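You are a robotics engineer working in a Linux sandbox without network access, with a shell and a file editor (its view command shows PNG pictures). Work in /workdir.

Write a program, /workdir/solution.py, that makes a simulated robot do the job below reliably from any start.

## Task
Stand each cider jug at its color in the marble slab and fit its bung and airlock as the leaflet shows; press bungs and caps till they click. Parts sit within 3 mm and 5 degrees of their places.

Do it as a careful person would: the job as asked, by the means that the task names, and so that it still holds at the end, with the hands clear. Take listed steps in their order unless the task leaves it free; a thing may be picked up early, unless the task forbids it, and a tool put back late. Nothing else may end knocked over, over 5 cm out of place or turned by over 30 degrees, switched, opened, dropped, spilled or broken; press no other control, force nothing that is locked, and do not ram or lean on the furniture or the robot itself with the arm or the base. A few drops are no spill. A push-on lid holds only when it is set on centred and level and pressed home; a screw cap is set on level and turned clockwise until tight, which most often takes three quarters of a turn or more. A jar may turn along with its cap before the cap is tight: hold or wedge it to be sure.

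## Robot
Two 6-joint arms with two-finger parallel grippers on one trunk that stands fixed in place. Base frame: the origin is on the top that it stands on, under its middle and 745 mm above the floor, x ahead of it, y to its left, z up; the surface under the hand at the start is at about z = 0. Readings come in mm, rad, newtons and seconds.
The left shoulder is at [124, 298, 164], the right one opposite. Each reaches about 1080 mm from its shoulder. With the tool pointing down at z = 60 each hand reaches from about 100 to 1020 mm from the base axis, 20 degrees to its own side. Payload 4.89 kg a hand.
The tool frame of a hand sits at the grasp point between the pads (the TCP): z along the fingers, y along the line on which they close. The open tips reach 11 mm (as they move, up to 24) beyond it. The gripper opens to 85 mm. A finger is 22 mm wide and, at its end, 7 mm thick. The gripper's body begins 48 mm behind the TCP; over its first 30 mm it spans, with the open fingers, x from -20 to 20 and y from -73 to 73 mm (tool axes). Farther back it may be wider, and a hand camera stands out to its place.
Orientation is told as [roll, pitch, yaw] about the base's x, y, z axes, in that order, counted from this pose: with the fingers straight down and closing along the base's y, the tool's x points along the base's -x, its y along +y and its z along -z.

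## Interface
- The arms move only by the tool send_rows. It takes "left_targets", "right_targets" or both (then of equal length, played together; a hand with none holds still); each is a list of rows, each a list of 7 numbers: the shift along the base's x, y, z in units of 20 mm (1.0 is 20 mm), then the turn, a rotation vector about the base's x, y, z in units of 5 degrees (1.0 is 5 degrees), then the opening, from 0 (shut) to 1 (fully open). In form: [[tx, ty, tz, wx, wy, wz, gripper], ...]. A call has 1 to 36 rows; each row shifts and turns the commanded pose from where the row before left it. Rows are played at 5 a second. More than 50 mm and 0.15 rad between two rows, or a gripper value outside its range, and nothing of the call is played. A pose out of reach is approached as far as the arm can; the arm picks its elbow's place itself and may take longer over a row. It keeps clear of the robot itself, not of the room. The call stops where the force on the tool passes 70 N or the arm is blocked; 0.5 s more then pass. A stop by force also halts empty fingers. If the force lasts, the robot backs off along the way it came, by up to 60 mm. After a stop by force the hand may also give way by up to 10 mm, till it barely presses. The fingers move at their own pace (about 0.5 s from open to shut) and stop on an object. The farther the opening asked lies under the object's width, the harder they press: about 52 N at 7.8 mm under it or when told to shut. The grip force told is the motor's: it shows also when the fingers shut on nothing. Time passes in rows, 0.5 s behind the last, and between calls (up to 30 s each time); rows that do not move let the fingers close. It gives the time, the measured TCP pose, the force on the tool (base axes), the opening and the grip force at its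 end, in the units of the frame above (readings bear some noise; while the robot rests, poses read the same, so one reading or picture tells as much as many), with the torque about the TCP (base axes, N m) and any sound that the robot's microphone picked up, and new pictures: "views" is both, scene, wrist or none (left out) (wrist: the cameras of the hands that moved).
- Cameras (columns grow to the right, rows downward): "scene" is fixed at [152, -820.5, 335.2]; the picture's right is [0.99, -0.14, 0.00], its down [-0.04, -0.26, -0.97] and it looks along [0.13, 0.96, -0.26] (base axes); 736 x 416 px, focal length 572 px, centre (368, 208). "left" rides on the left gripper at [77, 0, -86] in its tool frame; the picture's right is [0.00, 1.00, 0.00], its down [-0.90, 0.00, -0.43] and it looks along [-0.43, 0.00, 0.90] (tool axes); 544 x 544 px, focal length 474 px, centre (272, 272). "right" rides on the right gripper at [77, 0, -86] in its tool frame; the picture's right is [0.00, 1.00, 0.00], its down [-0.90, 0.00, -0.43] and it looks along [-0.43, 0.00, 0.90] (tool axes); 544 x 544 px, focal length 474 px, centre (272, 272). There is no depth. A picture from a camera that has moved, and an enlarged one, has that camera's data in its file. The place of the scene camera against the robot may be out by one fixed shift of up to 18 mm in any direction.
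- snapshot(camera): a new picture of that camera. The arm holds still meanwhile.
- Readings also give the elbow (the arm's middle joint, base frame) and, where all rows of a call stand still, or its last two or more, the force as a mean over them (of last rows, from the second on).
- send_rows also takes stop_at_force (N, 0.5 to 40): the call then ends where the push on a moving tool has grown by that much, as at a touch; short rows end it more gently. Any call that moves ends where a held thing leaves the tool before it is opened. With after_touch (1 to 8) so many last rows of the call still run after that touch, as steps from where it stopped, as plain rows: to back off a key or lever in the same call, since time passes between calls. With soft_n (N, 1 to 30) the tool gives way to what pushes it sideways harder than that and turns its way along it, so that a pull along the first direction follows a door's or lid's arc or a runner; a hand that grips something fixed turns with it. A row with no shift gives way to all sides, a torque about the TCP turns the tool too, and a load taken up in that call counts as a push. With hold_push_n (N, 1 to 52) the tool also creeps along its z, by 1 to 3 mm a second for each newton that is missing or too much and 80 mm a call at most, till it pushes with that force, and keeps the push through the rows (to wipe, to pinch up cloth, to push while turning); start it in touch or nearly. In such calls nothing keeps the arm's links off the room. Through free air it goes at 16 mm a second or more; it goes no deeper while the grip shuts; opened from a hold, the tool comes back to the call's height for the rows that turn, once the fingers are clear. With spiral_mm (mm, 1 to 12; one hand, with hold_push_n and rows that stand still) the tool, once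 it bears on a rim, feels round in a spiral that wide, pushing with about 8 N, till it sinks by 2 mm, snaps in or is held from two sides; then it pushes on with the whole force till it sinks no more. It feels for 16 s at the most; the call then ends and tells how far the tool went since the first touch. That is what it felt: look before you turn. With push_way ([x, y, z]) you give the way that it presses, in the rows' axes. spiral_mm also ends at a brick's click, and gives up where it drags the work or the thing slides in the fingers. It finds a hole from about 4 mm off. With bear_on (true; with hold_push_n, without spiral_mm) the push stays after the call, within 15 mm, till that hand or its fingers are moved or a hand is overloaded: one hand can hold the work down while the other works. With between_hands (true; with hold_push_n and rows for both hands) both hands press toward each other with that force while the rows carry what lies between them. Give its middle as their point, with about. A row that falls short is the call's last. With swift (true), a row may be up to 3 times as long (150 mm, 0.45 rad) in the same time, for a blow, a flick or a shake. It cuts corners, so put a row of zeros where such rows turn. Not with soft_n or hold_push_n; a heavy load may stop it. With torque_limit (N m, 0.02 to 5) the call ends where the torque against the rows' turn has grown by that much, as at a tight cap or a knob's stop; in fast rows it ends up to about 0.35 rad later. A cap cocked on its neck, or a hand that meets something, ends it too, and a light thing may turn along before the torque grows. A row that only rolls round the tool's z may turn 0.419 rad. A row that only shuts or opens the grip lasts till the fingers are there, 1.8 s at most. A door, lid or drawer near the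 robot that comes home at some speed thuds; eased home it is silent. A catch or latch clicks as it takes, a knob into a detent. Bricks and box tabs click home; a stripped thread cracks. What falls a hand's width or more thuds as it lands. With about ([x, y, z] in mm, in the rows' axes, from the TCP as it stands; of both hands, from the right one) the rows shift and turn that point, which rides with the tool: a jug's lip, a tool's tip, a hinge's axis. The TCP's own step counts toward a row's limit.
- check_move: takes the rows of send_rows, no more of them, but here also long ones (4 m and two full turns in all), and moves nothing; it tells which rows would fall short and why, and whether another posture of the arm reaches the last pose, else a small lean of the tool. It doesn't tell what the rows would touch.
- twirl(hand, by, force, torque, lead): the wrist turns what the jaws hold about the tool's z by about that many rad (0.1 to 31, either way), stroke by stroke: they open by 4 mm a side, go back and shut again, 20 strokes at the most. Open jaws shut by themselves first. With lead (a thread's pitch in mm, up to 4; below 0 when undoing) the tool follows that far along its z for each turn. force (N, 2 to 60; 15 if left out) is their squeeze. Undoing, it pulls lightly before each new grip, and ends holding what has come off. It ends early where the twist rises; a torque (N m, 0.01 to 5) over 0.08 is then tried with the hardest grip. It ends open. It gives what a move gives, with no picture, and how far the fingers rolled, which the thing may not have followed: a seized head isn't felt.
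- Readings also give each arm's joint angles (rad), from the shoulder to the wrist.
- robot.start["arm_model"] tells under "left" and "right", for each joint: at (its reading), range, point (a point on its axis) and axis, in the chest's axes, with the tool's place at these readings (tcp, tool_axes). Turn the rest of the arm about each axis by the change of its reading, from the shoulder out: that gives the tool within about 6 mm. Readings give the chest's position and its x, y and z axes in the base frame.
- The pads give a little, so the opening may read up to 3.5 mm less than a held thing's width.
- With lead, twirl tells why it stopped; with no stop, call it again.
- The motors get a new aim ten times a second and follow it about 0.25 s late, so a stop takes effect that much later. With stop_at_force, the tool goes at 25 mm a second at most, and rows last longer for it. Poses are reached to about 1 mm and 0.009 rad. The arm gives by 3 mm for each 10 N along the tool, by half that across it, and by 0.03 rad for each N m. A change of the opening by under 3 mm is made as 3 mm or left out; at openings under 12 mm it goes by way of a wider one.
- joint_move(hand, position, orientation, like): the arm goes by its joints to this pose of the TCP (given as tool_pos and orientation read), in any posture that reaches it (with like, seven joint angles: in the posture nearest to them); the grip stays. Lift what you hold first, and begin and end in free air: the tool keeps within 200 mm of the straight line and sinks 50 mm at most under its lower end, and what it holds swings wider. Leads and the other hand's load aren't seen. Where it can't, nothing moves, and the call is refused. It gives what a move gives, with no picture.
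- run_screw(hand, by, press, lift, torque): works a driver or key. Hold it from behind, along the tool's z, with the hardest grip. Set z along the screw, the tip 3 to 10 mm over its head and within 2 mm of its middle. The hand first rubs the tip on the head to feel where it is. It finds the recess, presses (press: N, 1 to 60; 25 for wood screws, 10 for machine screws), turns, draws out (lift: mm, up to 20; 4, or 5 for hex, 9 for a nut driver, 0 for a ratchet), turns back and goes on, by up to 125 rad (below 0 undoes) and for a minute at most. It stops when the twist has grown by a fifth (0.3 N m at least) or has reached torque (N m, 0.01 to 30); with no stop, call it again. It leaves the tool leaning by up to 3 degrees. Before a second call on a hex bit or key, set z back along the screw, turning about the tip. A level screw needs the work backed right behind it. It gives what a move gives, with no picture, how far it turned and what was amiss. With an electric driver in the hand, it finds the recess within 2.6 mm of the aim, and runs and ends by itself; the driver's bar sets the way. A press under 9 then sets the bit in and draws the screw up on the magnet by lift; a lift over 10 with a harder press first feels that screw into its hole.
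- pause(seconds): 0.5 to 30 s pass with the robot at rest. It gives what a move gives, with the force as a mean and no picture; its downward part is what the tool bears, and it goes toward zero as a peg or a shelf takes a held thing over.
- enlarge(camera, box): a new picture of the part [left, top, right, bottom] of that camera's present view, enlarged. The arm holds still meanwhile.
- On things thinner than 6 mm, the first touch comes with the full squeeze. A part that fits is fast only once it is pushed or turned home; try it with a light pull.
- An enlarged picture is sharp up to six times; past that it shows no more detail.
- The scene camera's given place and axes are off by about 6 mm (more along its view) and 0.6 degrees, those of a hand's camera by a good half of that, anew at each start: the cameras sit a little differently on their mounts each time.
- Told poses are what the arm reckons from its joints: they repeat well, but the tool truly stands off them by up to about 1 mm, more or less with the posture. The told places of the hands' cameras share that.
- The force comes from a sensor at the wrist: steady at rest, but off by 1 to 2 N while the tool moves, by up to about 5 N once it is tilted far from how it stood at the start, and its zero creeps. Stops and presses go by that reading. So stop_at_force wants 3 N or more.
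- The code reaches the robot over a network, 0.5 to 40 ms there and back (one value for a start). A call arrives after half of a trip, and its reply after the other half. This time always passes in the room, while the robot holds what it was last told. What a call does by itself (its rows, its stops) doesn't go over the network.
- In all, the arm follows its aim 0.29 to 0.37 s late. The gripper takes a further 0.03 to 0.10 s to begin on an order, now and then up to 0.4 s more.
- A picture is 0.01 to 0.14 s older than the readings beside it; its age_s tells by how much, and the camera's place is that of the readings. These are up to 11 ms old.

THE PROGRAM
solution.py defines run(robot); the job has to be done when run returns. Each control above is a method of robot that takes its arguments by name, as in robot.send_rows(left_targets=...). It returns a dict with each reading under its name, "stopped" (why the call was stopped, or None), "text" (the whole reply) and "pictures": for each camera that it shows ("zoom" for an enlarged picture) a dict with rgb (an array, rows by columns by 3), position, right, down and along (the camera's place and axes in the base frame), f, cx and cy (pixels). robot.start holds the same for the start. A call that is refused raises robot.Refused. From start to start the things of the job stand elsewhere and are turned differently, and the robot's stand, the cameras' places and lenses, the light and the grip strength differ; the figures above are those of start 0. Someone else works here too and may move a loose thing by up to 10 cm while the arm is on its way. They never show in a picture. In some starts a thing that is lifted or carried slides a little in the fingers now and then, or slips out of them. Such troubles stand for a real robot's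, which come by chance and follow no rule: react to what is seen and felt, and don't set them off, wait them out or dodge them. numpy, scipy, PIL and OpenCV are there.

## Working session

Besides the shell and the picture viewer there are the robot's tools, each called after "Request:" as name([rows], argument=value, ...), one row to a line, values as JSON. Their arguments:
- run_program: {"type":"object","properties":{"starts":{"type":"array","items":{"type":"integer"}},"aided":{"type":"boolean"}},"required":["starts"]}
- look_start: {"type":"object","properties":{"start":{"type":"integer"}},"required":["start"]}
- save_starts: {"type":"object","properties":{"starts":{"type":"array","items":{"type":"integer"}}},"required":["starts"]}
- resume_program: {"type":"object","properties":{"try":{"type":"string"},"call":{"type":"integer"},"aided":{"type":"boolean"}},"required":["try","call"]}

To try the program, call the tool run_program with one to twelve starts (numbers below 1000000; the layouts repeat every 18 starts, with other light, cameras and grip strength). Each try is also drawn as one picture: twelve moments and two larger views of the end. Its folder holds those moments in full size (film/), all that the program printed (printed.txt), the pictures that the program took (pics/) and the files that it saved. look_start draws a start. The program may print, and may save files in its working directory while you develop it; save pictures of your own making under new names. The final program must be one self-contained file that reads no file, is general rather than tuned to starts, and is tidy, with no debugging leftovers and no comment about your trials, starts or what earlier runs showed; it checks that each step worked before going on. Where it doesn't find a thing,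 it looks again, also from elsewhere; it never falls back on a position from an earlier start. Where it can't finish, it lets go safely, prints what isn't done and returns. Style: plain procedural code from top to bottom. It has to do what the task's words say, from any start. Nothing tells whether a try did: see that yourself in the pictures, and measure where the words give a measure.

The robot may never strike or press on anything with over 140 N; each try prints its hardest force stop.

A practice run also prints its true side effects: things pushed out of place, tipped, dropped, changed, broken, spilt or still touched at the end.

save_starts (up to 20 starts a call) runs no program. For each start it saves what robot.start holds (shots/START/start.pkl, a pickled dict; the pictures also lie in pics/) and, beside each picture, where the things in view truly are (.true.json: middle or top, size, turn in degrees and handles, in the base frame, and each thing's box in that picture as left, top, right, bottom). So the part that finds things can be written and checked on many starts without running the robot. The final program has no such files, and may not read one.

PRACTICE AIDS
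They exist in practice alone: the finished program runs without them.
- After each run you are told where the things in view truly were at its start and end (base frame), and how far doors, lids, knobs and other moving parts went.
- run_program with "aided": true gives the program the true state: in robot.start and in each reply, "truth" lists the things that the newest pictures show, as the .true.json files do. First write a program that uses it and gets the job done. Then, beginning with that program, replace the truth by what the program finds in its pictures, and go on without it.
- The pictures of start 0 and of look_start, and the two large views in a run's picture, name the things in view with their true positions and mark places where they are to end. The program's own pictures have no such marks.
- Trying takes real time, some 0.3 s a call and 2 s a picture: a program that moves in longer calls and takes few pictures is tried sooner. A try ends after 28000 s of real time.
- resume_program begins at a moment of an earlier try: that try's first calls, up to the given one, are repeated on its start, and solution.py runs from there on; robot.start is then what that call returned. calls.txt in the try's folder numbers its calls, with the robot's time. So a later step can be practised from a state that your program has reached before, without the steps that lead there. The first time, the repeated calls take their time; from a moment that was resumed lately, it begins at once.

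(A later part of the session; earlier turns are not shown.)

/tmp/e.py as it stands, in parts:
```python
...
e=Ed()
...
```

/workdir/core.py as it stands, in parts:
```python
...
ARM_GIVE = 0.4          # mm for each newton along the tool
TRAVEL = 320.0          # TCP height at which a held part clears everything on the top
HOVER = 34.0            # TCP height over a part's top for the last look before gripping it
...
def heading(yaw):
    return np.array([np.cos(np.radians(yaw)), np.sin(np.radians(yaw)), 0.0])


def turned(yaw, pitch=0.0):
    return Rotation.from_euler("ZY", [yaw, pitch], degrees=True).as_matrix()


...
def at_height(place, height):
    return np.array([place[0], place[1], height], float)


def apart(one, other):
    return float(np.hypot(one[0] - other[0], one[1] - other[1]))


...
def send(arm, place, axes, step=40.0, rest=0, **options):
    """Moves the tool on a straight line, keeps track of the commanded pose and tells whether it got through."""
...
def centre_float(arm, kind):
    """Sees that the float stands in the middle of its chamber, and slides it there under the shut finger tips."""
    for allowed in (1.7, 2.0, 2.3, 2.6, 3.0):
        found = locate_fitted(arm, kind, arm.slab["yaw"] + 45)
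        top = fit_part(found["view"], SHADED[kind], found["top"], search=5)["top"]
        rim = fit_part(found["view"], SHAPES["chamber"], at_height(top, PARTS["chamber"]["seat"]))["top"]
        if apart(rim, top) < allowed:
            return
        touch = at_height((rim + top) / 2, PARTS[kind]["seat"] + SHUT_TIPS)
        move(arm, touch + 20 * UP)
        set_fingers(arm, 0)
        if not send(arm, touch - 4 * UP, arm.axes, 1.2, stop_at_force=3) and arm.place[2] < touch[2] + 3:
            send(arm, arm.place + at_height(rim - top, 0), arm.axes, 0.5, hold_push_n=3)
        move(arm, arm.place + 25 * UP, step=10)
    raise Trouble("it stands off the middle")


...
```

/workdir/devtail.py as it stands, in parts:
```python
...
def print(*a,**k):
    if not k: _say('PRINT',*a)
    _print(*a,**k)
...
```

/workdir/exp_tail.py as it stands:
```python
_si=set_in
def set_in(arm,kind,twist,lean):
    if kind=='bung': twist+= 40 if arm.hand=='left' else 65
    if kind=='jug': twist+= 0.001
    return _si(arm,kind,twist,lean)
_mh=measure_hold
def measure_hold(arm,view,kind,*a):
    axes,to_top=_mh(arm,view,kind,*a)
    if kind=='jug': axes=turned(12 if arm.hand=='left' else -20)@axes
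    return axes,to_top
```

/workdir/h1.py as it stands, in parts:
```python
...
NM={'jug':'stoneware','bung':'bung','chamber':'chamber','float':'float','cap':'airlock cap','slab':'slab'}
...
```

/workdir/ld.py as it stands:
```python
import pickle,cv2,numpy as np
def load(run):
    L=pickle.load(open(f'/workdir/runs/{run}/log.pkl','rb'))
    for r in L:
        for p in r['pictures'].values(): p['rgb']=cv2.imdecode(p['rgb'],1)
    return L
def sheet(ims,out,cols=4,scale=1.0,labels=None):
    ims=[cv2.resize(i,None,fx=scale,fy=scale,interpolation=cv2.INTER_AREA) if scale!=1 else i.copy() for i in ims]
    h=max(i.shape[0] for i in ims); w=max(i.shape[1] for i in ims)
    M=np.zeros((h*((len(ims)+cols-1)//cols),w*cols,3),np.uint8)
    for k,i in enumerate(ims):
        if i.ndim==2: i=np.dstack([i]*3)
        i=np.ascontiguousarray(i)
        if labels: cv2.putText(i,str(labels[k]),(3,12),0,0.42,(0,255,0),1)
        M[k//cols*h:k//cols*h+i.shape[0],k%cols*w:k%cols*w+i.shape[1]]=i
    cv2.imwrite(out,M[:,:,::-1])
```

Request:
resume_program(try="056_start110", call=336, aided=true)

```text
start 110: the program ran to its end; ended at 456 s after 34 calls; force stops 0; side effects: none; picture: runs/061_start110/film.png
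truly, at the start (base frame, mm): marble jug slab middle [270.0, 65.0, 9.0], turned -80.0 degrees; brown stoneware jug middle [375.0, -194.0, 83.0], turned -57.0 degrees; airlock chamber middle [276.0, -166.0, 55.0], turned -92.0 degrees; airlock float middle [370.0, -298.0, 31.0], turned -92.0 degrees; blue stoneware jug middle [362.0, 389.0, 83.0], turned -54.0 degrees; airlock chamber middle [261.0, 410.0, 55.0], turned -89.0 degrees; airlock float middle [364.0, 284.0, 31.0], turned -89.0 degrees; rubber bung middle [273.0, -229.0, 46.0], turned -92.0 degrees; rubber bung middle [263.0, 347.0, 46.0], turned -89.0 degrees; airlock cap middle [269.0, 274.0, 18.0], turned -89.0 degrees; airlock leaflet middle [608.0, -68.0, 133.0], turned -89.0 degrees; brown jug board middle [328.0, -236.0, 24.0], turned -92.0 degrees; blue jug board middle [318.0, 343.0, 24.0], turned -89.0 degrees
truly, at the end (base frame, mm): marble jug slab middle [270.0, 65.0, 9.0], turned -80.0 degrees; brown stoneware jug middle [261.0, 120.0, 77.0], turned -80.0 degrees; airlock chamber middle [260.0, 120.0, 167.0], turned -80.0 degrees; airlock float middle [260.0, 120.0, 182.0], turned -81.0 degrees; blue stoneware jug middle [280.0, 9.0, 77.0], turned -79.0 degrees; airlock chamber middle [280.0, 10.0, 167.0], turned -80.0 degrees; airlock float middle [282.0, 9.0, 182.0], turned -81.0 degrees; rubber bung middle [261.0, 120.0, 146.0], turned -80.0 degrees; airlock cap middle [275.0, -302.0, 18.0], turned -92.0 degrees; rubber bung middle [280.0, 10.0, 146.0], turned -80.0 degrees; airlock cap middle [281.0, 9.0, 205.0], turned -57.0 degrees; small green t-shirt middle [317.0, -526.0, 32.0], its own corners (two of the hem, then the upper outer ends) [[241.0, -531.0, 2.0], [311.0,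 -523.0, 1.0], [370.0, -620.0, 1.0], [264.0, -456.0, 1.0]], the middle of its top edge [409.0, -552.0, 2.0], 20% lying open; brown jug board middle [328.0, -236.0, 24.0], turned -92.0 degrees; airlock leaflet middle [608.0, -68.0, 133.0], turned -89.0 degrees
```

```bash
cd /workdir && tail -8 runs/061*/out.txt | cut -c1-200
```

```text
[432]   base [0.2, -0.1, 0.0] s 0.38
[438]   guard 6 stopped off [-0.7, -0.3, 5.2] F [0.7, -0.2, 2.3]
[440] clicked False
[450]   guard 5 stopped off [0.2, 0.2, 6.9] F [-0.1, 0.1, 1.9]
[453]    !! ['heard: snap']
[453]   press [5, 12, 17] z 234.7 True
[456] #4 seek cap in the slab [280.3, 8.5, 211.0] sup 0.86 err [-0.7, -0.5, -1.0] tyaw -57.0 tilt 1 
[456] #4 close [-0.0, 0.0, 0.0] sup 0.77 err [-0.7, -0.5, -0.9] tyaw -57.0 tilt 1
```

```bash
cd /workdir; python3 - <<'EOF'
import glob,re,numpy as np
A=[]
for f in sorted(glob.glob('runs/04[389]*/out.txt')+glob.glob('runs/056*/out.txt')):
    T=open(f).read()
    for blk in T.split('=====')[1:]:
        m=re.findall(r'float off (\[.*?\]) true (\[.*?\])',blk)
        if len(m)>1 or (m and np.hypot(*eval(m[0][0]))>1.1): print(f[5:17],m)
        for a,b in m: A.append(eval(a)+eval(b))
A=np.array(A); print(len(A),(A[:,:2]-A[:,2:]).std(0),np.sort(np.hypot(A[:,0],A[:,1])).round(1))
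EOF
```

```text
048_start67/ [('[1.6, -1.0]', '[1.0, -1.0]'), ('[1.5, -1.0]', '[1.0, -1.0]')]
048_start71/ [('[0.5, -1.2]', '[0.0, -2.0]')]
049_start75/ [('[1.0, -1.0]', '[1.0, -1.0]')]
049_start77/ [('[1.0, -1.1]', '[1.0, -1.0]')]
049_start77/ [('[1.2, -0.5]', '[2.0, -1.0]')]
049_start78/ [('[-0.9, 1.4]', '[-1.0, 2.0]')]
049_start80/ [('[2.3, -1.8]', '[2.0, -2.0]'), ('[0.8, -1.6]', '[0.0, -2.0]')]
056_start110 [('[1.5, -0.6]', '[2.0, -1.0]')]
53 [0.41815339 0.4086376 ] [0.  0.1 0.1 0.1 0.1 0.2 0.2 0.2 0.3 0.3 0.3 0.4 0.4 0.4 0.4 0.4 0.4 0.4
 0.4 0.4 0.5 0.5 0.5 0.6 0.6 0.6 0.6 0.6 0.7 0.7 0.7 0.7 0.8 0.8 0.8 0.9
 0.9 0.9 0.9 0.9 1.  1.  1.1 1.3 1.3 1.4 1.5 1.6 1.7 1.8 1.8 1.9 2.9]
```

```bash
cd /workdir && cat > ab.py <<'EOF'
# end offsets from the recess axis (truth is rounded to 1 mm / 1 deg)
import glob,pickle,sys,numpy as np
from h1 import *
A={k:[] for k in ('jug','bung','chamber','float','cap')}
for d in sorted(sum([glob.glob('runs/'+a) for a in sys.argv[1:]],[])):
    L=pickle.load(open(d+'/log.pkl','rb'))
    S=[t for r in L[-12:] for t in r['truth'] if 'slab' in t['name']][-1]
    for sg in (1,-1):
        ax=np.array(S['centre'])+sg*55.7*heading(S['yaw'])
        for k in A:
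            c=[t for r in L for t in r['truth'] if NM[k] in t['name'] and apart(t['centre'],ax)<8]
            if not c: continue
            t=c[-1]; e=((np.array(t['centre'])-(heading(t['yaw']) if k=='jug' else 0)-ax)@turned(S['yaw']))[:2]
            A[k].append([*(e*[sg,1]),sg])
            if np.hypot(*e)>2.5: print(d[5:],sg,k,e.round(1))
for k,v in A.items():
    v=np.array(v); print(k,len(v),'mean blue',v[v[:,2]>0,:2].mean(0).round(2),'brown',v[v[:,2]<0,:2].mean(0).round(2),'sd',v[:,:2].std(0).round(2),np.bincount((np.hypot(*v[:,:2].T)*2).astype(int)))
EOF
python3 ab.py '048*' '049*' '056*'
```

```text
048_start65 -1 cap [0.8 2.9]
048_start66 -1 float [0.8 3. ]
048_start66 -1 cap [0.8 3. ]
049_start72 -1 float [-2.4  1.1]
049_start73 -1 cap [-1.2  3.4]
049_start80 1 float [2.5 2. ]
049_start80 -1 jug [-2.4 -1. ]
049_start80 -1 bung [-2.4 -1. ]
049_start80 -1 chamber [-2.4 -1. ]
049_start81 1 float [-3.5 -0.4]
056_start109 1 cap [ 2.5 -0.6]
056_start110 1 float [1.5 2.1]
056_start111 1 float [-0.2 -2.6]
jug 51 mean blue [-0.52 -0.08] brown [0.55 0.4 ] sd [0.95 0.86] [ 6 13 18 10  3  1]
bung 51 mean blue [-0.05 -0.09] brown [0.21 0.29] sd [0.86 0.85] [ 4 20 13 12  1  1]
chamber 51 mean blue [0.01 0.27] brown [0.41 0.37] sd [0.94 0.78] [ 3 19 13 12  3  1]
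float 51 mean blue [0.38 0.43] brown [0.26 0.7 ] sd [0.99 1.16] [ 3 17  6 12  7  3  2  1]
cap 51 mean blue [0.15 0.42] brown [0.19 0.77] sd [0.9  1.08] [ 1 17 13 13  3  1  2  1]
```

```bash
cd /workdir && python3 - <<'EOF'
from h1 import *
import pickle
for d,sg in (('048_start65',-1),('048_start66',-1),('049_start73',-1),('049_start80',-1),('049_start81',1),('056_start109',1)):
    L=pickle.load(open('runs/'+d+'/log.pkl','rb'))
    SS=[(tuple(t['centre'][:2]),t['yaw']) for r in L for t in r['truth'] if 'slab' in t['name']]
    S=[t for r in L[-12:] for t in r['truth'] if 'slab' in t['name']][-1]
    ax=np.array(S['centre'])+sg*55.7*heading(S['yaw']); print(d,sorted(set(SS)),ax.round(1))
    for k in ('jug','bung','chamber','float','cap'):
        c=[(tuple(int(x) for x in t['centre']),t['tilt']) for r in L for t in r['truth'] if NM[k] in t['name'] and apart(t['centre'],ax)<8]
        o=[x for i,x in enumerate(c) if i==0 or x!=c[i-1]]; print('   ',k,o[-4:])
EOF
```

```text
048_start65 [((273.0, 88.0), -88.0)] [271.1 143.7   9. ]
    jug [((272, 143, 117), 0), ((271, 143, 77), 0), ((272, 144, 77), 0)]
    bung [((272, 143, 193), 0), ((272, 144, 147), 0), ((272, 145, 147), 0)]
    chamber [((272, 145, 232), 0), ((272, 145, 168), 0)]
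    float [((272, 145, 259), 0), ((273, 145, 182), 0)]
    cap [((274, 143, 251), 1)]
048_start66 [((293.0, 94.0), -106.0)] [308.4 147.5   9. ]
    jug [((309, 146, 120), 0), ((309, 146, 77), 0), ((310, 146, 77), 0)]
    bung [((311, 147, 192), 0), ((310, 147, 146), 0)]
    chamber [((311, 146, 232), 0), ((310, 147, 167), 0)]
    float [((310, 147, 259), 1), ((311, 146, 182), 0)]
    cap [((311, 146, 246), 0)]
049_start73 [((328.0, 62.0), -65.0)] [304.5 112.5   9. ]
    jug [((306, 111, 121), 0), ((306, 112, 77), 0)]
    bung [((306, 114, 193), 0), ((306, 113, 146), 0)]
    chamber [((307, 114, 233), 0), ((305, 113, 167), 0)]
    float [((305, 115, 259), 0), ((305, 113, 182), 0)]
    cap [((307, 115, 246), 0)]
049_start80 [((297.0, 77.0), -87.0)] [294.1 132.6   9. ]
    jug [((294, 134, 114), 0), ((293, 133, 77), 0), ((293, 134, 77), 0)]
    bung [((293, 134, 194), 0), ((293, 135, 146), 0)]
    chamber [((293, 135, 233), 0), ((293, 135, 167), 0)]
    float [((293, 134, 258), 0), ((293, 134, 182), 0)]
    cap [((293, 133, 245), 3)]
049_start81 [((337.0, 189.0), -94.0)] [333.1 133.4   9. ]
    jug [((332, 133, 77), 0), ((333, 134, 77), 0), ((332, 134, 77), 0), ((333, 134, 77), 0)]
    bung [((333, 135, 193), 0), ((333, 135, 146), 0)]
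    chamber [((332, 136, 234), 1), ((332, 135, 167), 0), ((333, 135, 167), 0)]
    float [((334, 136, 259), 0), ((333, 135, 182), 0), ((333, 137, 182), 0)]
    cap [((334, 136, 246), 0), ((333, 135, 205), 0)]
056_start109 [((328.0, 62.0), -65.0)] [351.5  11.5   9. ]
    jug [((351, 10, 117), 0), ((351, 11, 77), 0), ((351, 9, 77), 0), ((351, 10, 77), 0)]
    bung [((350, 11, 193), 0), ((351, 11, 147), 0), ((351, 10, 147), 0), ((351, 10, 146), 1)]
    chamber [((351, 10, 233), 0), ((351, 10, 168), 0), ((352, 10, 167), 1)]
    float [((351, 10, 258), 0), ((352, 10, 183), 0), ((352, 10, 182), 1)]
    cap [((351, 10, 250), 0), ((352, 9, 205), 1)]
```

```bash
cd /workdir && grep -h "float off\|guard 3\|RES" runs/043*/out.txt | cut -c1-150 | head -40; for s in 048_start67 049_start80; do grep -B1 -A1 "guard 3" runs/$s/out.txt | cut -c1-150; done; cat x1.py x2.py | head -50
```

```text
[330]   float off [-0.4, 2.6] true [-1.0, 3.0]
[337]   guard 3 stopped off [-0.4, -0.0, 4.2] F [-0.3, 0.0, 0.8]
[343]   float off [0.5, 0.2] true [0.0, 0.0]
[351]   guard 3 stopped off [0.5, -0.7, 4.4] F [-0.6, -0.1, 0.5]
[356]   float off [3.3, 0.4] true [3.0, 0.0]
[362]   guard 3 stopped off [0.2, -0.4, 4.4] F [-0.9, 0.3, 0.7]
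[368]   float off [1.7, 0.2] true [2.0, 0.0]
[376]   guard 3 stopped off [-0.1, 0.0, 4.4] F [-0.3, 0.0, -0.1]
[381]   float off [2.2, 2.2] true [2.0, 2.0]
[388]   guard 3 stopped off [0.2, 0.5, 4.6] F [-1.1, 0.0, 0.4]
[393]   float off [1.7, 0.6] true [2.0, 0.0]
[401]   guard 3 stopped off [0.5, 0.0, 4.5] F [-0.7, 0.2, 0.2]
[406]   float off [0.1, -0.3] true [0.0, -1.0]
[414]   guard 3 stopped off [0.5, -0.0, 4.4] F [-0.9, 0.8, 0.8]
[419]   float off [0.9, -3.0] true [1.0, -3.0]
[426]   guard 3 stopped off [0.3, -0.1, 4.6] F [-0.6, 0.8, 0.8]
[431]   float off [0.8, -2.1] true [1.0, -2.0]
[438]   guard 3 stopped off [-0.3, -0.4, 4.1] F [-0.7, 0.1, 1.3]
[443]   float off [0.2, 0.2] true [0.0, 0.0]
[377]   float off [1.6, -1.0] true [1.0, -1.0]
[385]   guard 3 stopped off [-0.2, 0.4, 5.2] F [-0.4, -0.7, 0.8]
[390] #60 seek float in the slab [314.7, 52.7, 200.0] sup 0.69 err [1.7, -1.3, -1.0] tyaw -83.0 tilt 0 
[374]   float off [2.3, -1.8] true [2.0, -2.0]
[381]   guard 3 stopped off [0.2, 0.1, 4.7] F [0.5, 0.4, 1.2]
[387] #60 seek float in the slab [301.7, 17.8, 200.0] sup 0.71 err [0.7, -1.2, 0.0] tyaw -90.0 tilt 0 
def _put(arm,kind,rel):
    _T['kind']=kind
    cg=choose_grasp
    globals()['choose_grasp']=lambda *a:(90,0,0)
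    take(arm,kind); globals()['choose_grasp']=cg
    block=(arm.last_seen['bung']+arm.last_seen['chamber'])/2
    top=at_height(block+np.array([*rel,0])@turned(arm.board_yaw).T,PARTS[kind]['stands'])
    place,axes=grasp_pose(kind,top,arm.board_yaw+90,0,0)
    travel(arm,place+6*heading(arm.board_yaw+90),axes); move(arm,place+6*heading(arm.board_yaw+90)+2*UP,step=15)
    send(arm,place+2*UP,axes,step=1,stop_at_force=3); send(arm,at_height(arm.place,place[2]),axes,step=1,stop_at_force=4); let_go(arm)
    look(arm); _say('PUT',kind,_cmp(kind,top))
def _run(robot):
    arm=_arm(robot)
    _put(arm,'float',(10,36))
    attempt(arm,place_part,'float')
    _put(arm,'cap',(20,45))
    attempt(arm,place_part,'cap') and attempt(arm,press_home,'cap'); attempt(arm,park)
def _run(robot):
    arm=_arm(robot); _T['kind']='float'
    attempt(arm,centre_float,'float')
    for a in (0,90,200,300):
        found=locate_fitted(arm,'float',arm.slab['yaw']+45)
        rim=fit_part(found["view"], SHAPES["chamber"], at_height(found['top'],208))["top"]
        d=2.8*heading(a); touch=at_height(rim-d/2,200+SHUT_TIPS)
        move(arm,touch+20*UP); set_fingers(arm,0); send(arm,touch-4*UP,arm.axes,1.2,stop_at_force=3)
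        send(arm,arm.place+d,arm.axes,0.5,hold_push_n=3); _say('pushed',_r(d),'F',arm.reply['left_ft_force'],arm.reply['stopped'],_r(measured(arm)[0]-touch)); move(arm,arm.place+25*UP,step=10)
        attempt(arm,centre_float,'float')
```

```bash
cd /workdir && python3 - <<'EOF'
s=open('core.py').read()
s=s.replace("for allowed in (1.7, 2.0, 2.3, 2.6, 3.0):","for allowed in (1.3, 1.5, 1.8, 2.2, 3.0):")
old="            send(arm, arm.place + at_height(rim - top, 0), arm.axes, 0.5, hold_push_n=3)\n"
new="            send(arm, arm.place + at_height(rim - top, 0) * (1 + ARM_PLAY / apart(rim, top)), arm.axes, 0.5, hold_push_n=3)\n"
assert old in s; s=s.replace(old,new)
old="TRAVEL = 320.0 "
new="ARM_PLAY = 0.8          # how far a short slide under a push falls short\n"+old
s=s.replace(old,new)
open('core.py','w').write(s)
EOF
sed -i 's/for a in (0,90,200,300)/for a in (0,90,200,300,45,140,250,20)/' x2.py; python3 mkexp2.py 056_start110 left x2.py >/dev/null; awk 'length>130' core.py; sed -n 296,303p runs/056_start110/calls.txt
```

```text
296 365.9 s send_rows
297 366.8 s send_rows
298 366.9 s snapshot
299 367.0 s check_move
300 367.9 s send_rows
301 367.9 s snapshot
302 371.3 s send_rows
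303 371.3 s check_move
```

Request:
resume_program(try="056_start110", call=297, aided=true)

```text
start 110: the program ran to its end; ended at 596 s after 180 calls; force stops 0; side effects: none; picture: runs/062_start110/film.png
truly, at the start (base frame, mm): marble jug slab middle [270.0, 65.0, 9.0], turned -80.0 degrees; brown stoneware jug middle [375.0, -194.0, 83.0], turned -57.0 degrees; airlock chamber middle [276.0, -166.0, 55.0], turned -92.0 degrees; airlock float middle [370.0, -298.0, 31.0], turned -92.0 degrees; blue stoneware jug middle [362.0, 389.0, 83.0], turned -54.0 degrees; airlock chamber middle [261.0, 410.0, 55.0], turned -89.0 degrees; airlock float middle [364.0, 284.0, 31.0], turned -89.0 degrees; rubber bung middle [273.0, -229.0, 46.0], turned -92.0 degrees; rubber bung middle [263.0, 347.0, 46.0], turned -89.0 degrees; airlock cap middle [269.0, 274.0, 18.0], turned -89.0 degrees; airlock leaflet middle [608.0, -68.0, 133.0], turned -89.0 degrees; brown jug board middle [328.0, -236.0, 24.0], turned -92.0 degrees; blue jug board middle [318.0, 343.0, 24.0], turned -89.0 degrees
truly, at the end (base frame, mm): marble jug slab middle [270.0, 65.0, 9.0], turned -80.0 degrees; brown stoneware jug middle [261.0, 120.0, 77.0], turned -80.0 degrees; airlock chamber middle [260.0, 121.0, 167.0], turned -80.0 degrees; airlock float middle [371.0, -298.0, 31.0], turned -92.0 degrees; blue stoneware jug middle [280.0, 9.0, 77.0], turned -79.0 degrees; airlock chamber middle [280.0, 10.0, 167.0], turned -80.0 degrees; airlock float middle [280.0, 10.0, 182.0], turned -88.0 degrees; rubber bung middle [261.0, 120.0, 146.0], turned -80.0 degrees; airlock cap middle [275.0, -302.0, 18.0], turned -92.0 degrees; rubber bung middle [280.0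, 10.0, 146.0], turned -80.0 degrees; airlock cap middle [269.0, 274.0, 18.0], turned -89.0 degrees; small green t-shirt middle [317.0, -526.0, 32.0], its own corners (two of the hem, then the upper outer ends) [[241.0, -531.0, 2.0], [311.0, -523.0, 1.0], [370.0, -620.0, 1.0], [264.0, -456.0, 1.0]], the middle of its top edge [409.0, -552.0, 2.0], 20% lying open; brown jug board middle [328.0, -236.0, 24.0], turned -92.0 degrees; airlock leaflet middle [608.0, -68.0, 133.0], turned -89.0 degrees
```

```bash
cd /workdir && grep -h "float off\|pushed\|PRINT\|!!" runs/062*/out.txt | cut -c1-90 | head -60; grep -h "seek float" runs/062*/out.txt | sed 's/.*tyaw//' | tr '\n' ' '
```

```text
[368]   float off [2.4, -0.4] true [3.0, -1.0]
[375]   float off [2.4, -0.4] true [3.0, -1.0]
[381]   float off [0.3, 0.0] true [0.0, 0.0]
[391] pushed [2.8, 0.0, 0.0] F [-0.8, 0.6, 3.3] None [2.7, -0.3, 0.4]
[395]   float off [2.6, -0.0] true [3.0, 0.0]
[402]   float off [2.6, -0.0] true [3.0, 0.0]
[408]   float off [0.1, 0.0] true [0.0, 0.0]
[418] pushed [0.0, 2.8, 0.0] F [0.1, -0.2, 3.2] None [0.2, 2.4, 0.3]
[422]   float off [-0.3, -2.1] true [0.0, -2.0]
[429]   float off [-0.3, -2.1] true [0.0, -3.0]
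[434]   float off [0.3, 0.2] true [0.0, 0.0]
[445] pushed [-2.6, -1.0, 0.0] F [0.8, 1.0, 2.9] None [-1.9, -1.4, 0.2]
[448]   float off [-1.6, -1.0] true [-2.0, -1.0]
[455]   float off [-1.6, -1.0] true [-2.0, -1.0]
[461]   float off [0.2, -0.3] true [0.0, 0.0]
[471] pushed [1.4, -2.4, 0.0] F [-0.2, 1.8, 3.9] None [0.9, -2.2, 0.2]
[475]   float off [1.0, -1.9] true [1.0, -2.0]
[482]   float off [1.0, -1.9] true [1.0, -2.0]
[488]   float off [0.1, -0.0] true [0.0, 0.0]
[498] pushed [2.0, 2.0, 0.0] F [-0.8, 0.0, 3.2] None [2.6, 1.7, 0.1]
[502]   float off [2.2, 1.5] true [2.0, 1.0]
[509]   float off [2.2, 1.5] true [2.0, 1.0]
[515]   float off [0.2, 0.0] true [0.0, 0.0]
[525] pushed [-2.1, 1.8, 0.0] F [0.2, -0.9, 3.7] None [-1.7, 1.4, 0.2]
[528]   float off [-1.3, 1.4] true [-1.0, 1.0]
[536]   float off [-1.3, 1.4] true [-1.0, 1.0]
[542]   float off [0.2, 0.2] true [0.0, 0.0]
[552] pushed [-1.0, -2.6, 0.0] F [-0.4, 1.0, 3.5] None [-0.9, -1.7, -0.1]
[556]   float off [-0.8, -1.4] true [-1.0, -2.0]
[563]   float off [-0.8, -1.4] true [-1.0, -2.0]
[568]   float off [0.2, 0.4] true [0.0, 0.0]
[579] pushed [2.6, 1.0, 0.0] F [-0.4, -0.1, 3.2] None [2.2, 0.4, 0.0]
[582]   float off [1.8, 1.0] true [2.0, 1.0]
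[590]   float off [1.8, 1.0] true [2.0, 1.0]
[596]   float off [0.5, 0.1] true [0.0, 0.0]
 -87.0 tilt 1   -87.0 tilt 0   -87.0 tilt 0   -87.0 tilt 0   -87.0 tilt 0   -87.0 tilt 0   -88.0 tilt 0   -88.0 tilt 0   -88.0 tilt 0   -88.0 tilt 0   -88.0 tilt 0   -88.0 tilt 0   -88.0 tilt 0   -88.0 tilt 0   -88.0 tilt 0   -88.0 tilt 0   -88.0 tilt 0   -88.0 tilt 0   -88.0 tilt 0   -88.0 tilt 0   -88.0 tilt 0   -88.0 tilt 0   -88.0 tilt 0   -88.0 tilt 0   -88.0 tilt 0   -88.0 tilt 0  
```

```bash
cd /workdir && python3 - <<'EOF'
import pickle
for d in ('056_start110','060_start110','061_start110'):
    L=pickle.load(open('runs/'+d+'/log.pkl','rb'))
    print(d,[(int(r['t']) if 't' in r else r['call'],tuple(t['centre'][:2]),t['yaw']) for r in L for t in r['truth'] if 'float' in t['name'] and t['centre'][2]>170 and t['centre'][1]<50][-8:])
EOF
```

```text
056_start110 [(358, (282.0, 9.0), -87.0), (373, (282.0, 9.0), -87.0), (377, (282.0, 9.0), -87.0), (380, (282.0, 9.0), -87.0), (385, (282.0, 9.0), -87.0), (393, (282.0, 9.0), -87.0), (396, (282.0, 9.0), -87.0), (413, (282.0, 9.0), -87.0)]
060_start110 [(3, (282.0, 9.0), -81.0), (8, (282.0, 9.0), -81.0), (16, (282.0, 9.0), -81.0), (19, (282.0, 9.0), -81.0), (34, (282.0, 9.0), -81.0)]
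061_start110 [(3, (282.0, 9.0), -81.0), (8, (282.0, 9.0), -81.0), (16, (282.0, 9.0), -81.0), (19, (282.0, 9.0), -81.0), (34, (282.0, 9.0), -81.0)]
```

```bash
cd /workdir && cp core.py solution.py && cp core.py core_063.py && python3 -m py_compile solution.py && python3 -m pyflakes solution.py 2>/dev/null; awk 'length>130' solution.py; grep -n "truth\|open(\|pickle\|print" solution.py
```

```text
795:            print(f"{arm.hand} arm, {step.__name__.replace('_', ' ')}", *details, "-", trouble)
826:    print("Not done: " + ", ".join(missing) if missing else "Both jugs stand in the slab with bungs and airlocks fitted.")
```

Request:
run_program(starts=[112,113,114,115,116,117,118,119,120,121])

```text
start 112: the program ran to its end; ended at 389 s after 328 calls; force stops 0; side effects: none; picture: runs/063_start112/film.png
truly, at the start (base frame, mm): marble jug slab middle [274.0, 108.0, 9.0], turned -106.0 degrees; brown stoneware jug middle [370.0, -146.0, 83.0], turned -55.0 degrees; airlock chamber middle [270.0, -122.0, 55.0], turned -90.0 degrees; airlock float middle [370.0, -250.0, 31.0], turned -90.0 degrees; blue stoneware jug middle [380.0, 466.0, 83.0], turned -56.0 degrees; airlock float middle [377.0, 362.0, 31.0], turned -91.0 degrees; rubber bung middle [270.0, -185.0, 46.0], turned -90.0 degrees; airlock cap middle [275.0, -258.0, 18.0], turned -90.0 degrees; airlock cap middle [282.0, 356.0, 18.0], turned -91.0 degrees; airlock leaflet middle [594.0, 145.0, 133.0], turned -96.0 degrees; brown jug board middle [325.0, -190.0, 24.0], turned -90.0 degrees
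truly, at the end (base frame, mm): marble jug slab middle [274.0, 108.0, 9.0], turned -106.0 degrees; brown stoneware jug middle [289.0, 162.0, 77.0], turned -105.0 degrees; airlock chamber middle [270.0, -122.0, 55.0], turned -90.0 degrees; airlock float middle [370.0, -250.0, 31.0], turned -90.0 degrees; blue stoneware jug middle [260.0, 54.0, 77.0], turned -105.0 degrees; airlock chamber middle [260.0, 54.0, 167.0], turned -106.0 degrees; rubber bung middle [270.0, -185.0, 46.0], turned -90.0 degrees; airlock cap middle [275.0, -258.0, 18.0], turned -90.0 degrees; rubber bung middle [260.0, 55.0, 146.0], turned -106.0 degrees; airlock cap middle [260.0, 54.0, 205.0], turned -106.0 degrees; small green t-shirt middle [317.0, -476.0, 32.0], its own corners (two of the hem, then the upper outer ends) [[241.0, -481.0, 2.0], [311.0, -473.0, 1.0], [370.0, -570.0, 1.0], [264.0, -406.0, 1.0]], the middle of its top edge [409.0, -502.0, 2.0], 20% lying open; blue jug board middle [334.0, 423.0, 24.0], turned -91.0 degrees
right arm, place part bung - it is no longer where it was seen
right arm, place part bung - it is no longer where it was seen
right arm, place part bung - it is no longer where it was seen
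right arm, place part bung - it is no longer where it was seen
right arm, place part bung - it is no longer where it was seen
right arm, place part bung - it is no longer where it was seen
Not done: brown bung, brown chamber, brown float, brown cap

start 113: the program ran to its end; ended at 533 s after 433 calls; force stops 0; side effects: none; picture: runs/063_start113/film.png
truly, at the start (base frame, mm): marble jug slab middle [269.0, 123.0, 9.0], turned -83.0 degrees; brown stoneware jug middle [370.0, -146.0, 83.0], turned -55.0 degrees; airlock chamber middle [270.0, -122.0, 55.0], turned -90.0 degrees; airlock float middle [370.0, -250.0, 31.0], turned -90.0 degrees; blue stoneware jug middle [379.0, 441.0, 83.0], turned -63.0 degrees; airlock float middle [363.0, 338.0, 31.0], turned -98.0 degrees; rubber bung middle [270.0, -185.0, 46.0], turned -90.0 degrees; airlock cap middle [275.0, -258.0, 18.0], turned -90.0 degrees; rubber bung middle [274.0, 417.0, 46.0], turned -98.0 degrees; airlock cap middle [268.0, 344.0, 18.0], turned -98.0 degrees; airlock leaflet middle [606.0, 112.0, 133.0], turned -86.0 degrees; brown jug board middle [325.0, -190.0, 24.0], turned -90.0 degrees
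truly, at the end (base frame, mm): marble jug slab middle [269.0, 123.0, 9.0], turned -83.0 degrees; brown stoneware jug middle [262.0, 179.0, 77.0], turned -82.0 degrees; airlock chamber middle [262.0, 180.0, 167.0], turned -83.0 degrees; blue stoneware jug middle [275.0, 67.0, 77.0], turned -84.0 degrees; airlock chamber middle [275.0, 68.0, 167.0], turned -83.0 degrees; rubber bung middle [262.0, 179.0, 146.0], turned -84.0 degrees; airlock cap middle [262.0, 180.0, 205.0], turned -83.0 degrees; rubber bung middle [275.0, 68.0, 146.0], turned -83.0 degrees; airlock cap middle [275.0, 68.0, 205.0], turned -83.0 degrees; small green t-shirt middle [317.0, -476.0, 32.0], its own corners (two of the hem, then the upper outer ends) [[241.0, -481.0, 2.0], [311.0, -473.0, 1.0], [370.0, -570.0, 1.0], [264.0, -406.0, 1.0]], the middle of its top edge [409.0, -502.0, 2.0], 20% lying open; blue jug board middle [328.0, 404.0, 24.0], turned -98.0 degrees
Both jugs stand in the slab with bungs and airlocks fitted.

start 114: the program ran to its end; ended at 501 s after 415 calls; force stops 0; side effects: none; picture: runs/063_start114/film.png
truly, at the start (base frame, mm): marble jug slab middle [312.0, 80.0, 9.0], turned -88.0 degrees; brown stoneware jug middle [355.0, -183.0, 83.0], turned -50.0 degrees; airlock chamber middle [253.0, -168.0, 55.0], turned -85.0 degrees; airlock float middle [364.0, -287.0, 31.0], turned -85.0 degrees; blue stoneware jug middle [378.0, 408.0, 83.0], turned -60.0 degrees; airlock chamber middle [280.0, 440.0, 55.0], turned -95.0 degrees; airlock float middle [369.0, 304.0, 31.0], turned -95.0 degrees; rubber bung middle [258.0, -231.0, 46.0], turned -85.0 degrees; airlock cap middle [270.0, -303.0, 18.0], turned -85.0 degrees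; rubber bung middle [275.0, 377.0, 46.0], turned -95.0 degrees; airlock cap middle [274.0, 304.0, 18.0], turned -95.0 degrees; airlock leaflet middle [581.0, 33.0, 133.0], turned -97.0 degrees; blue jug board middle [329.0, 367.0, 24.0], turned -95.0 degrees; brown jug board middle [314.0, -231.0, 24.0], turned -85.0 degrees; uncapped bottle middle [800.0, -450.0, 230.0], turned 0.0 degrees
truly, at the end (base frame, mm): marble jug slab middle [312.0, 80.0, 9.0], turned -88.0 degrees; brown stoneware jug middle [311.0, 135.0, 77.0], turned -87.0 degrees; airlock chamber middle [312.0, 136.0, 167.0], turned -88.0 degrees; blue stoneware jug middle [313.0, 24.0, 77.0], turned -88.0 degrees; airlock chamber middle [313.0, 25.0, 167.0], turned -88.0 degrees; rubber bung middle [311.0, 136.0, 146.0], turned -89.0 degrees; airlock cap middle [312.0, 137.0, 205.0], turned -88.0 degrees; rubber bung middle [313.0, 25.0, 146.0], turned -88.0 degrees; airlock cap middle [314.0, 25.0, 205.0], turned -88.0 degrees; small green t-shirt middle [318.0, -526.0, 32.0], its own corners (two of the hem, then the upper outer ends) [[241.0, -531.0, 2.0], [311.0, -523.0, 1.0], [370.0, -620.0, 1.0], [264.0, -456.0, 1.0]], the middle of its top edge [409.0, -551.0, 2.0], 20% lying open; blue jug board middle [329.0, 367.0, 24.0], turned -95.0 degrees; brown jug board middle [314.0, -231.0, 24.0], turned -85.0 degrees
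Both jugs stand in the slab with bungs and airlocks fitted.

start 115: the program ran to its end; ended at 525 s after 447 calls; force stops 0; side effects: none; picture: runs/063_start115/film.png
truly, at the start (base frame, mm): marble jug slab middle [279.0, 100.0, 9.0], turned -66.0 degrees; brown stoneware jug middle [370.0, -146.0, 83.0], turned -55.0 degrees; airlock chamber middle [270.0, -122.0, 55.0], turned -90.0 degrees; airlock float middle [370.0, -250.0, 31.0], turned -90.0 degrees; blue stoneware jug middle [368.0, 444.0, 83.0], turned -54.0 degrees; airlock chamber middle [267.0, 465.0, 55.0], turned -89.0 degrees; airlock float middle [369.0, 339.0, 31.0], turned -89.0 degrees; rubber bung middle [270.0, -185.0, 46.0], turned -90.0 degrees; airlock cap middle [275.0, -258.0, 18.0], turned -90.0 degrees; rubber bung middle [268.0, 402.0, 46.0], turned -89.0 degrees; airlock cap middle [274.0, 330.0, 18.0], turned -89.0 degrees; airlock leaflet middle [588.0, 3.0, 133.0], turned -97.0 degrees; brown jug board middle [325.0, -190.0, 24.0], turned -90.0 degrees
truly, at the end (base frame, mm): marble jug slab middle [279.0, 100.0, 9.0], turned -66.0 degrees; brown stoneware jug middle [257.0, 150.0, 77.0], turned -67.0 degrees; blue stoneware jug middle [303.0, 50.0, 77.0], turned -66.0 degrees; airlock chamber middle [303.0, 51.0, 167.0], turned -66.0 degrees; airlock float middle [304.0, 51.0, 182.0], turned -66.0 degrees; rubber bung middle [303.0, 51.0, 146.0], turned -66.0 degrees; airlock cap middle [303.0, 51.0, 205.0], turned -65.0 degrees; small green t-shirt middle [318.0, -476.0, 32.0], its own corners (two of the hem, then the upper outer ends) [[241.0, -481.0, 2.0], [311.0, -473.0, 1.0], [370.0, -570.0, 1.0], [264.0, -406.0, 1.0]],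 the middle of its top edge [409.0, -501.0, 2.0], 20% lying open
left arm, place part cap - it is no longer where it was seen
Both jugs stand in the slab with bungs and airlocks fitted.

start 116: the program ran to its end; ended at 506 s after 427 calls; force stops 0; side effects: none; picture: runs/063_start116/film.png
truly, at the start (base frame, mm): marble jug slab middle [297.0, 77.0, 9.0], turned -87.0 degrees; brown stoneware jug middle [370.0, -196.0, 83.0], turned -55.0 degrees; airlock chamber middle [270.0, -172.0, 55.0], turned -90.0 degrees; airlock float middle [370.0, -300.0, 31.0], turned -90.0 degrees; blue stoneware jug middle [364.0, 413.0, 83.0], turned -57.0 degrees; airlock chamber middle [264.0, 440.0, 55.0], turned -92.0 degrees; airlock float middle [359.0, 309.0, 31.0], turned -92.0 degrees; rubber bung middle [270.0, -235.0, 46.0], turned -90.0 degrees; airlock cap middle [275.0, -308.0, 18.0], turned -90.0 degrees; rubber bung middle [262.0, 377.0, 46.0], turned -92.0 degrees; airlock cap middle [264.0, 304.0, 18.0], turned -92.0 degrees; airlock leaflet middle [581.0, 76.0, 133.0], turned -100.0 degrees; blue jug board middle [317.0, 370.0, 24.0], turned -92.0 degrees; brown jug board middle [325.0, -240.0, 24.0], turned -90.0 degrees
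truly, at the end (base frame, mm): marble jug slab middle [297.0, 77.0, 9.0], turned -87.0 degrees; brown stoneware jug middle [295.0, 132.0, 77.0], turned -86.0 degrees; airlock chamber middle [295.0, 133.0, 167.0], turned -87.0 degrees; blue stoneware jug middle [301.0, 20.0, 77.0], turned -87.0 degrees; airlock chamber middle [301.0, 21.0, 167.0], turned -86.0 degrees; rubber bung middle [295.0, 133.0, 146.0], turned -88.0 degrees; airlock cap middle [295.0, 133.0, 205.0], turned -87.0 degrees; rubber bung middle [301.0, 21.0, 146.0], turned -88.0 degrees; airlock cap middle [301.0, 21.0, 205.0], turned -86.0 degrees; small green t-shirt middle [317.0, -526.0, 32.0], its own corners (two of the hem, then the upper outer ends) [[241.0, -531.0, 2.0], [311.0, -523.0, 1.0], [370.0, -620.0, 1.0], [264.0, -456.0, 1.0]], the middle of its top edge [409.0, -552.0, 2.0], 20% lying open; blue jug board middle [316.0, 369.0, 24.0], turned -92.0 degrees; brown jug board middle [325.0, -240.0, 24.0], turned -90.0 degrees
Both jugs stand in the slab with bungs and airlocks fitted.

start 117: the program ran to its end; ended at 539 s after 442 calls; force stops 0; side effects: none; picture: runs/063_start117/film.png
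truly, at the start (base frame, mm): marble jug slab middle [337.0, 189.0, 9.0], turned -94.0 degrees; brown stoneware jug middle [368.0, -47.0, 83.0], turned -55.0 degrees; airlock chamber middle [267.0, -23.0, 55.0], turned -90.0 degrees; airlock float middle [367.0, -151.0, 31.0], turned -90.0 degrees; blue stoneware jug middle [363.0, 535.0, 83.0], turned -50.0 degrees; airlock float middle [372.0, 431.0, 31.0], turned -85.0 degrees; rubber bung middle [267.0, -86.0, 46.0], turned -90.0 degrees; airlock cap middle [272.0, -159.0, 18.0], turned -90.0 degrees; rubber bung middle [267.0, 486.0, 46.0], turned -85.0 degrees; airlock cap middle [278.0, 414.0, 18.0], turned -85.0 degrees; brown jug board middle [322.0, -91.0, 24.0], turned -90.0 degrees; airlock leaflet middle [591.0, 203.0, 133.0], turned -81.0 degrees
truly, at the end (base frame, mm): marble jug slab middle [337.0, 189.0, 9.0], turned -94.0 degrees; brown stoneware jug middle [340.0, 245.0, 77.0], turned -93.0 degrees; blue stoneware jug middle [334.0, 134.0, 77.0], turned -94.0 degrees; airlock cap middle [341.0, 246.0, 205.0], turned -95.0 degrees; rubber bung middle [334.0, 135.0, 146.0], turned -95.0 degrees; airlock cap middle [335.0, 135.0, 205.0], turned -94.0 degrees; blue jug board middle [322.0, 487.0, 24.0], turned -85.0 degrees; small green t-shirt middle [317.0, -376.0, 32.0], its own corners (two of the hem, then the upper outer ends) [[241.0, -381.0, 2.0], [311.0, -373.0, 1.0], [370.0, -470.0, 1.0], [264.0, -306.0, 1.0]], the middle of its top edge [409.0, -402.0, 2.0], 20% lying open
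Both jugs stand in the slab with bungs and airlocks fitted.

start 118: the program ran to its end; ended at 538 s after 447 calls; force stops 0; side effects: none; picture: runs/063_start118/film.png
truly, at the start (base frame, mm): marble jug slab middle [330.0, 99.0, 9.0], turned -92.0 degrees; brown stoneware jug middle [376.0, -147.0, 83.0], turned -58.0 degrees; airlock chamber middle [277.0, -119.0, 55.0], turned -93.0 degrees; airlock float middle [371.0, -251.0, 31.0], turned -93.0 degrees; blue stoneware jug middle [367.0, 453.0, 83.0], turned -61.0 degrees; airlock float middle [356.0, 349.0, 31.0], turned -96.0 degrees; rubber bung middle [274.0, -182.0, 46.0], turned -93.0 degrees; airlock cap middle [276.0, -255.0, 18.0], turned -93.0 degrees; airlock cap middle [260.0, 351.0, 18.0], turned -96.0 degrees; airlock leaflet middle [589.0, 124.0, 133.0], turned -98.0 degrees; brown jug board middle [329.0, -190.0, 24.0], turned -93.0 degrees
truly, at the end (base frame, mm): marble jug slab middle [330.0, 99.0, 9.0], turned -92.0 degrees; brown stoneware jug middle [331.0, 154.0, 77.0], turned -92.0 degrees; airlock chamber middle [331.0, 154.0, 167.0], turned -91.0 degrees; blue stoneware jug middle [328.0, 41.0, 77.0], turned -93.0 degrees; airlock chamber middle [328.0, 42.0, 167.0], turned -92.0 degrees; rubber bung middle [331.0, 154.0, 146.0], turned -92.0 degrees; airlock cap middle [331.0, 154.0, 205.0], turned -91.0 degrees; rubber bung middle [328.0, 42.0, 146.0], turned -92.0 degrees; airlock cap middle [328.0, 42.0, 205.0], turned -92.0 degrees; small green t-shirt middle [317.0, -476.0, 32.0], its own corners (two of the hem, then the upper outer ends) [[241.0, -481.0, 2.0], [311.0, -473.0, 1.0], [370.0, -570.0, 1.0], [264.0, -406.0, 1.0]],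 the middle of its top edge [409.0, -502.0, 2.0], 20% lying open; blue jug board middle [317.0, 413.0, 24.0], turned -96.0 degrees
left arm, place part float - it is no longer where it was seen
Both jugs stand in the slab with bungs and airlocks fitted.

start 119: the program ran to its end; ended at 522 s after 450 calls; force stops 0; side effects: none; picture: runs/063_start119/film.png
truly, at the start (base frame, mm): marble jug slab middle [273.0, 88.0, 9.0], turned -88.0 degrees; brown stoneware jug middle [366.0, -141.0, 83.0], turned -52.0 degrees; airlock chamber middle [264.0, -122.0, 55.0], turned -87.0 degrees; airlock float middle [370.0, -245.0, 31.0], turned -87.0 degrees; blue stoneware jug middle [380.0, 453.0, 83.0], turned -59.0 degrees; airlock float middle [373.0, 349.0, 31.0], turned -94.0 degrees; rubber bung middle [267.0, -185.0, 46.0], turned -87.0 degrees; airlock cap middle [275.0, -258.0, 18.0], turned -87.0 degrees; airlock cap middle [278.0, 347.0, 18.0], turned -94.0 degrees; airlock leaflet middle [601.0, 162.0, 133.0], turned -95.0 degrees; brown jug board middle [322.0, -188.0, 24.0], turned -87.0 degrees
truly, at the end (base frame, mm): marble jug slab middle [273.0, 88.0, 9.0], turned -88.0 degrees; brown stoneware jug middle [273.0, 143.0, 77.0], turned -88.0 degrees; airlock chamber middle [273.0, 144.0, 167.0], turned -88.0 degrees; blue stoneware jug middle [274.0, 33.0, 77.0], turned -89.0 degrees; airlock chamber middle [275.0, 33.0, 167.0], turned -89.0 degrees; rubber bung middle [273.0, 143.0, 146.0], turned -90.0 degrees; airlock cap middle [274.0, 144.0, 205.0], turned -88.0 degrees; rubber bung middle [274.0, 34.0, 146.0], turned -91.0 degrees; airlock cap middle [275.0, 33.0, 205.0], turned -89.0 degrees; small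 green t-shirt middle [317.0, -476.0, 32.0], its own corners (two of the hem, then the upper outer ends) [[241.0, -481.0, 2.0], [311.0, -473.0, 1.0], [370.0, -570.0, 1.0], [264.0, -406.0, 1.0]], the middle of its top edge [409.0, -502.0, 2.0], 20% lying open; blue jug board middle [332.0, 411.0, 24.0], turned -94.0 degrees
Both jugs stand in the slab with bungs and airlocks fitted.

start 120: the program ran to its end; ended at 562 s after 452 calls; force stops 0; side effects: none; picture: runs/063_start120/film.png
truly, at the start (base frame, mm): marble jug slab middle [293.0, 94.0, 9.0], turned -106.0 degrees; brown stoneware jug middle [370.0, -146.0, 83.0], turned -55.0 degrees; airlock chamber middle [270.0, -122.0, 55.0], turned -90.0 degrees; airlock float middle [370.0, -250.0, 31.0], turned -90.0 degrees; blue stoneware jug middle [367.0, 439.0, 83.0], turned -66.0 degrees; airlock chamber middle [272.0, 482.0, 55.0], turned -101.0 degrees; airlock float middle [346.0, 337.0, 31.0], turned -101.0 degrees; rubber bung middle [270.0, -185.0, 46.0], turned -90.0 degrees; airlock cap middle [275.0, -258.0, 18.0], turned -90.0 degrees; rubber bung middle [261.0, 420.0, 46.0], turned -101.0 degrees; airlock cap middle [252.0, 347.0, 18.0], turned -101.0 degrees; airlock leaflet middle [611.0, 120.0, 133.0], turned -91.0 degrees; brown jug board middle [325.0, -190.0, 24.0], turned -90.0 degrees
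truly, at the end (base frame, mm): marble jug slab middle [293.0, 94.0, 9.0], turned -106.0 degrees; brown stoneware jug middle [308.0, 148.0, 77.0], turned -105.0 degrees; blue stoneware jug middle [275.0, 39.0, 77.0], turned -106.0 degrees; airlock cap middle [308.0, 149.0, 205.0], turned -107.0 degrees; airlock cap middle [275.0, 40.0, 205.0], turned -107.0 degrees; small green t-shirt middle [318.0, -476.0, 32.0], its own corners (two of the hem, then the upper outer ends) [[241.0, -481.0, 2.0], [311.0, -473.0, 1.0], [370.0, -570.0, 1.0], [264.0, -406.0, 1.0]], the middle of its top edge [409.0, -501.0, 2.0], 20% lying open; blue jug board middle [314.0, 405.0, 24.0], turned -101.0 degrees
left arm, place part float - it slipped out of the fingers
left arm, place part cap - it is no longer where it was seen
Both jugs stand in the slab with bungs and airlocks fitted.

start 121: the program ran to its end; ended at 533 s after 431 calls; force stops 0; side effects: none; picture: runs/063_start121/film.png
truly, at the start (base frame, mm): marble jug slab middle [305.0, 110.0, 9.0], turned -83.0 degrees; brown stoneware jug middle [351.0, -135.0, 83.0], turned -48.0 degrees; airlock chamber middle [248.0, -125.0, 55.0], turned -83.0 degrees; airlock float middle [364.0, -239.0, 31.0], turned -83.0 degrees; blue stoneware jug middle [364.0, 468.0, 83.0], turned -55.0 degrees; airlock float middle [363.0, 364.0, 31.0], turned -90.0 degrees; rubber bung middle [256.0, -187.0, 46.0], turned -83.0 degrees; airlock cap middle [271.0, -259.0, 18.0], turned -83.0 degrees; airlock cap middle [268.0, 357.0, 18.0], turned -90.0 degrees; airlock leaflet middle [616.0, 140.0, 133.0], turned -92.0 degrees; brown jug board middle [312.0, -185.0, 24.0], turned -83.0 degrees
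truly, at the end (base frame, mm): marble jug slab middle [305.0, 110.0, 9.0], turned -83.0 degrees; brown stoneware jug middle [298.0, 165.0, 77.0], turned -82.0 degrees; airlock chamber middle [298.0, 166.0, 167.0], turned -83.0 degrees; blue stoneware jug middle [311.0, 54.0, 77.0], turned -82.0 degrees; airlock chamber middle [312.0, 54.0, 168.0], turned -83.0 degrees; rubber bung middle [298.0, 166.0, 146.0], turned -83.0 degrees; airlock cap middle [298.0, 166.0, 205.0], turned -83.0 degrees; rubber bung middle [311.0, 55.0, 147.0], turned -83.0 degrees; airlock cap middle [312.0, 54.0, 206.0], turned -83.0 degrees; small green t-shirt middle [317.0, -476.0, 32.0], its own corners (two of the hem, then the upper outer ends) [[241.0, -481.0, 2.0], [311.0, -473.0, 1.0], [370.0, -570.0, 1.0], [264.0, -406.0, 1.0]], the middle of its top edge [409.0, -502.0, 2.0], 20% lying open; blue jug board middle [319.0, 425.0, 24.0], turned -90.0 degrees
Both jugs stand in the slab with bungs and airlocks fitted.
```

```bash
cd /workdir; ls runs/063_start112/pics | grep png | tr '\n' ' '; python3 - <<'EOF'
import glob,json
for f in sorted(glob.glob('/workdir/runs/063_start112/pics/*right.json')):
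    j=json.load(open(f)); print(f[-16:],[round(x) for x in j['position']],end='; ')
print(j.keys())
EOF
```

```text
000_left.png 000_right.png 000_scene.png 008_left.png 011_left.png 014_left.png 016_left.png 018_left.png 021_left.png 023_left.png 028_left.png 031_left.png 036_right.png 039_right.png 041_right.png 043_right.png 046_right.png 048_right.png 050_right.png 055_right.png 059_right.png 063_left.png 070_left.png 080_left.png 084_left.png 093_left.png 096_left.png 101_right.png 107_right.png 117_right.png 120_right.png 130_right.png 133_right.png 138_left.png 141_left.png 146_left.png 156_left.png 159_left.png 192_left.png 196_right.png 199_right.png 205_right.png 209_right.png 215_right.png 219_right.png 224_right.png 229_right.png 234_right.png 239_right.png 244_right.png 248_right.png 254_right.png 259_left.png 265_left.png 273_left.png 277_left.png 285_left.png 289_left.png 293_left.png 298_left.png 307_left.png 310_left.png 318_left.png 321_left.png 325_left.png 329_left.png 336_left.png 345_left.png 348_left.png 366_left.png s/000_right.json [310, 42, 419]; s/036_right.json [233, 80, 406]; s/039_right.json [200, 106, 407]; s/041_right.json [222, 161, 386]; s/043_right.json [223, 161, 296]; s/046_right.json [222, 52, 296]; s/048_right.json [331, 52, 296]; s/050_right.json [331, 51, 386]; s/055_right.json [248, -182, 407]; s/059_right.json [294, -145, 407]; s/101_right.json [320, -145, 407]; s/107_right.json [414, -208, 275]; s/117_right.json [260, 112, 407]; s/120_right.json [270, 88, 282]; s/130_right.json [281, 128, 407]; s/133_right.json [282, 130, 407]; s/196_right.json [238, -190, 407]; s/199_right.json [194, -186, 407]; s/205_right.json [217, -135, 168]; s/209_right.json [199, -185, 407]; s/215_right.json [216, -135, 168]; s/219_right.json [198, -186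, 406]; s/224_right.json [217, -134, 167]; s/229_right.json [198, -185, 407]; s/234_right.json [217, -135, 168]; s/239_right.json [198, -185, 406]; s/244_right.json [217, -135, 168]; s/248_right.json [198, -185, 407]; s/254_right.json [217, -135, 168]; dict_keys(['position', 'right', 'down', 'along', 'f', 'cx', 'cy', 'age_s'])
```

```bash
cd /workdir && python3 - <<'EOF'
from ld import *
P='runs/063_start112/pics/'
ims=[cv2.imread(P+n+'_right.png')[:,:,::-1] for n in ('196','199','205')]
sheet(ims,'/tmp/s.png',3,1.0,['196','199','205'])
EOF
```

```text
(no output)
```

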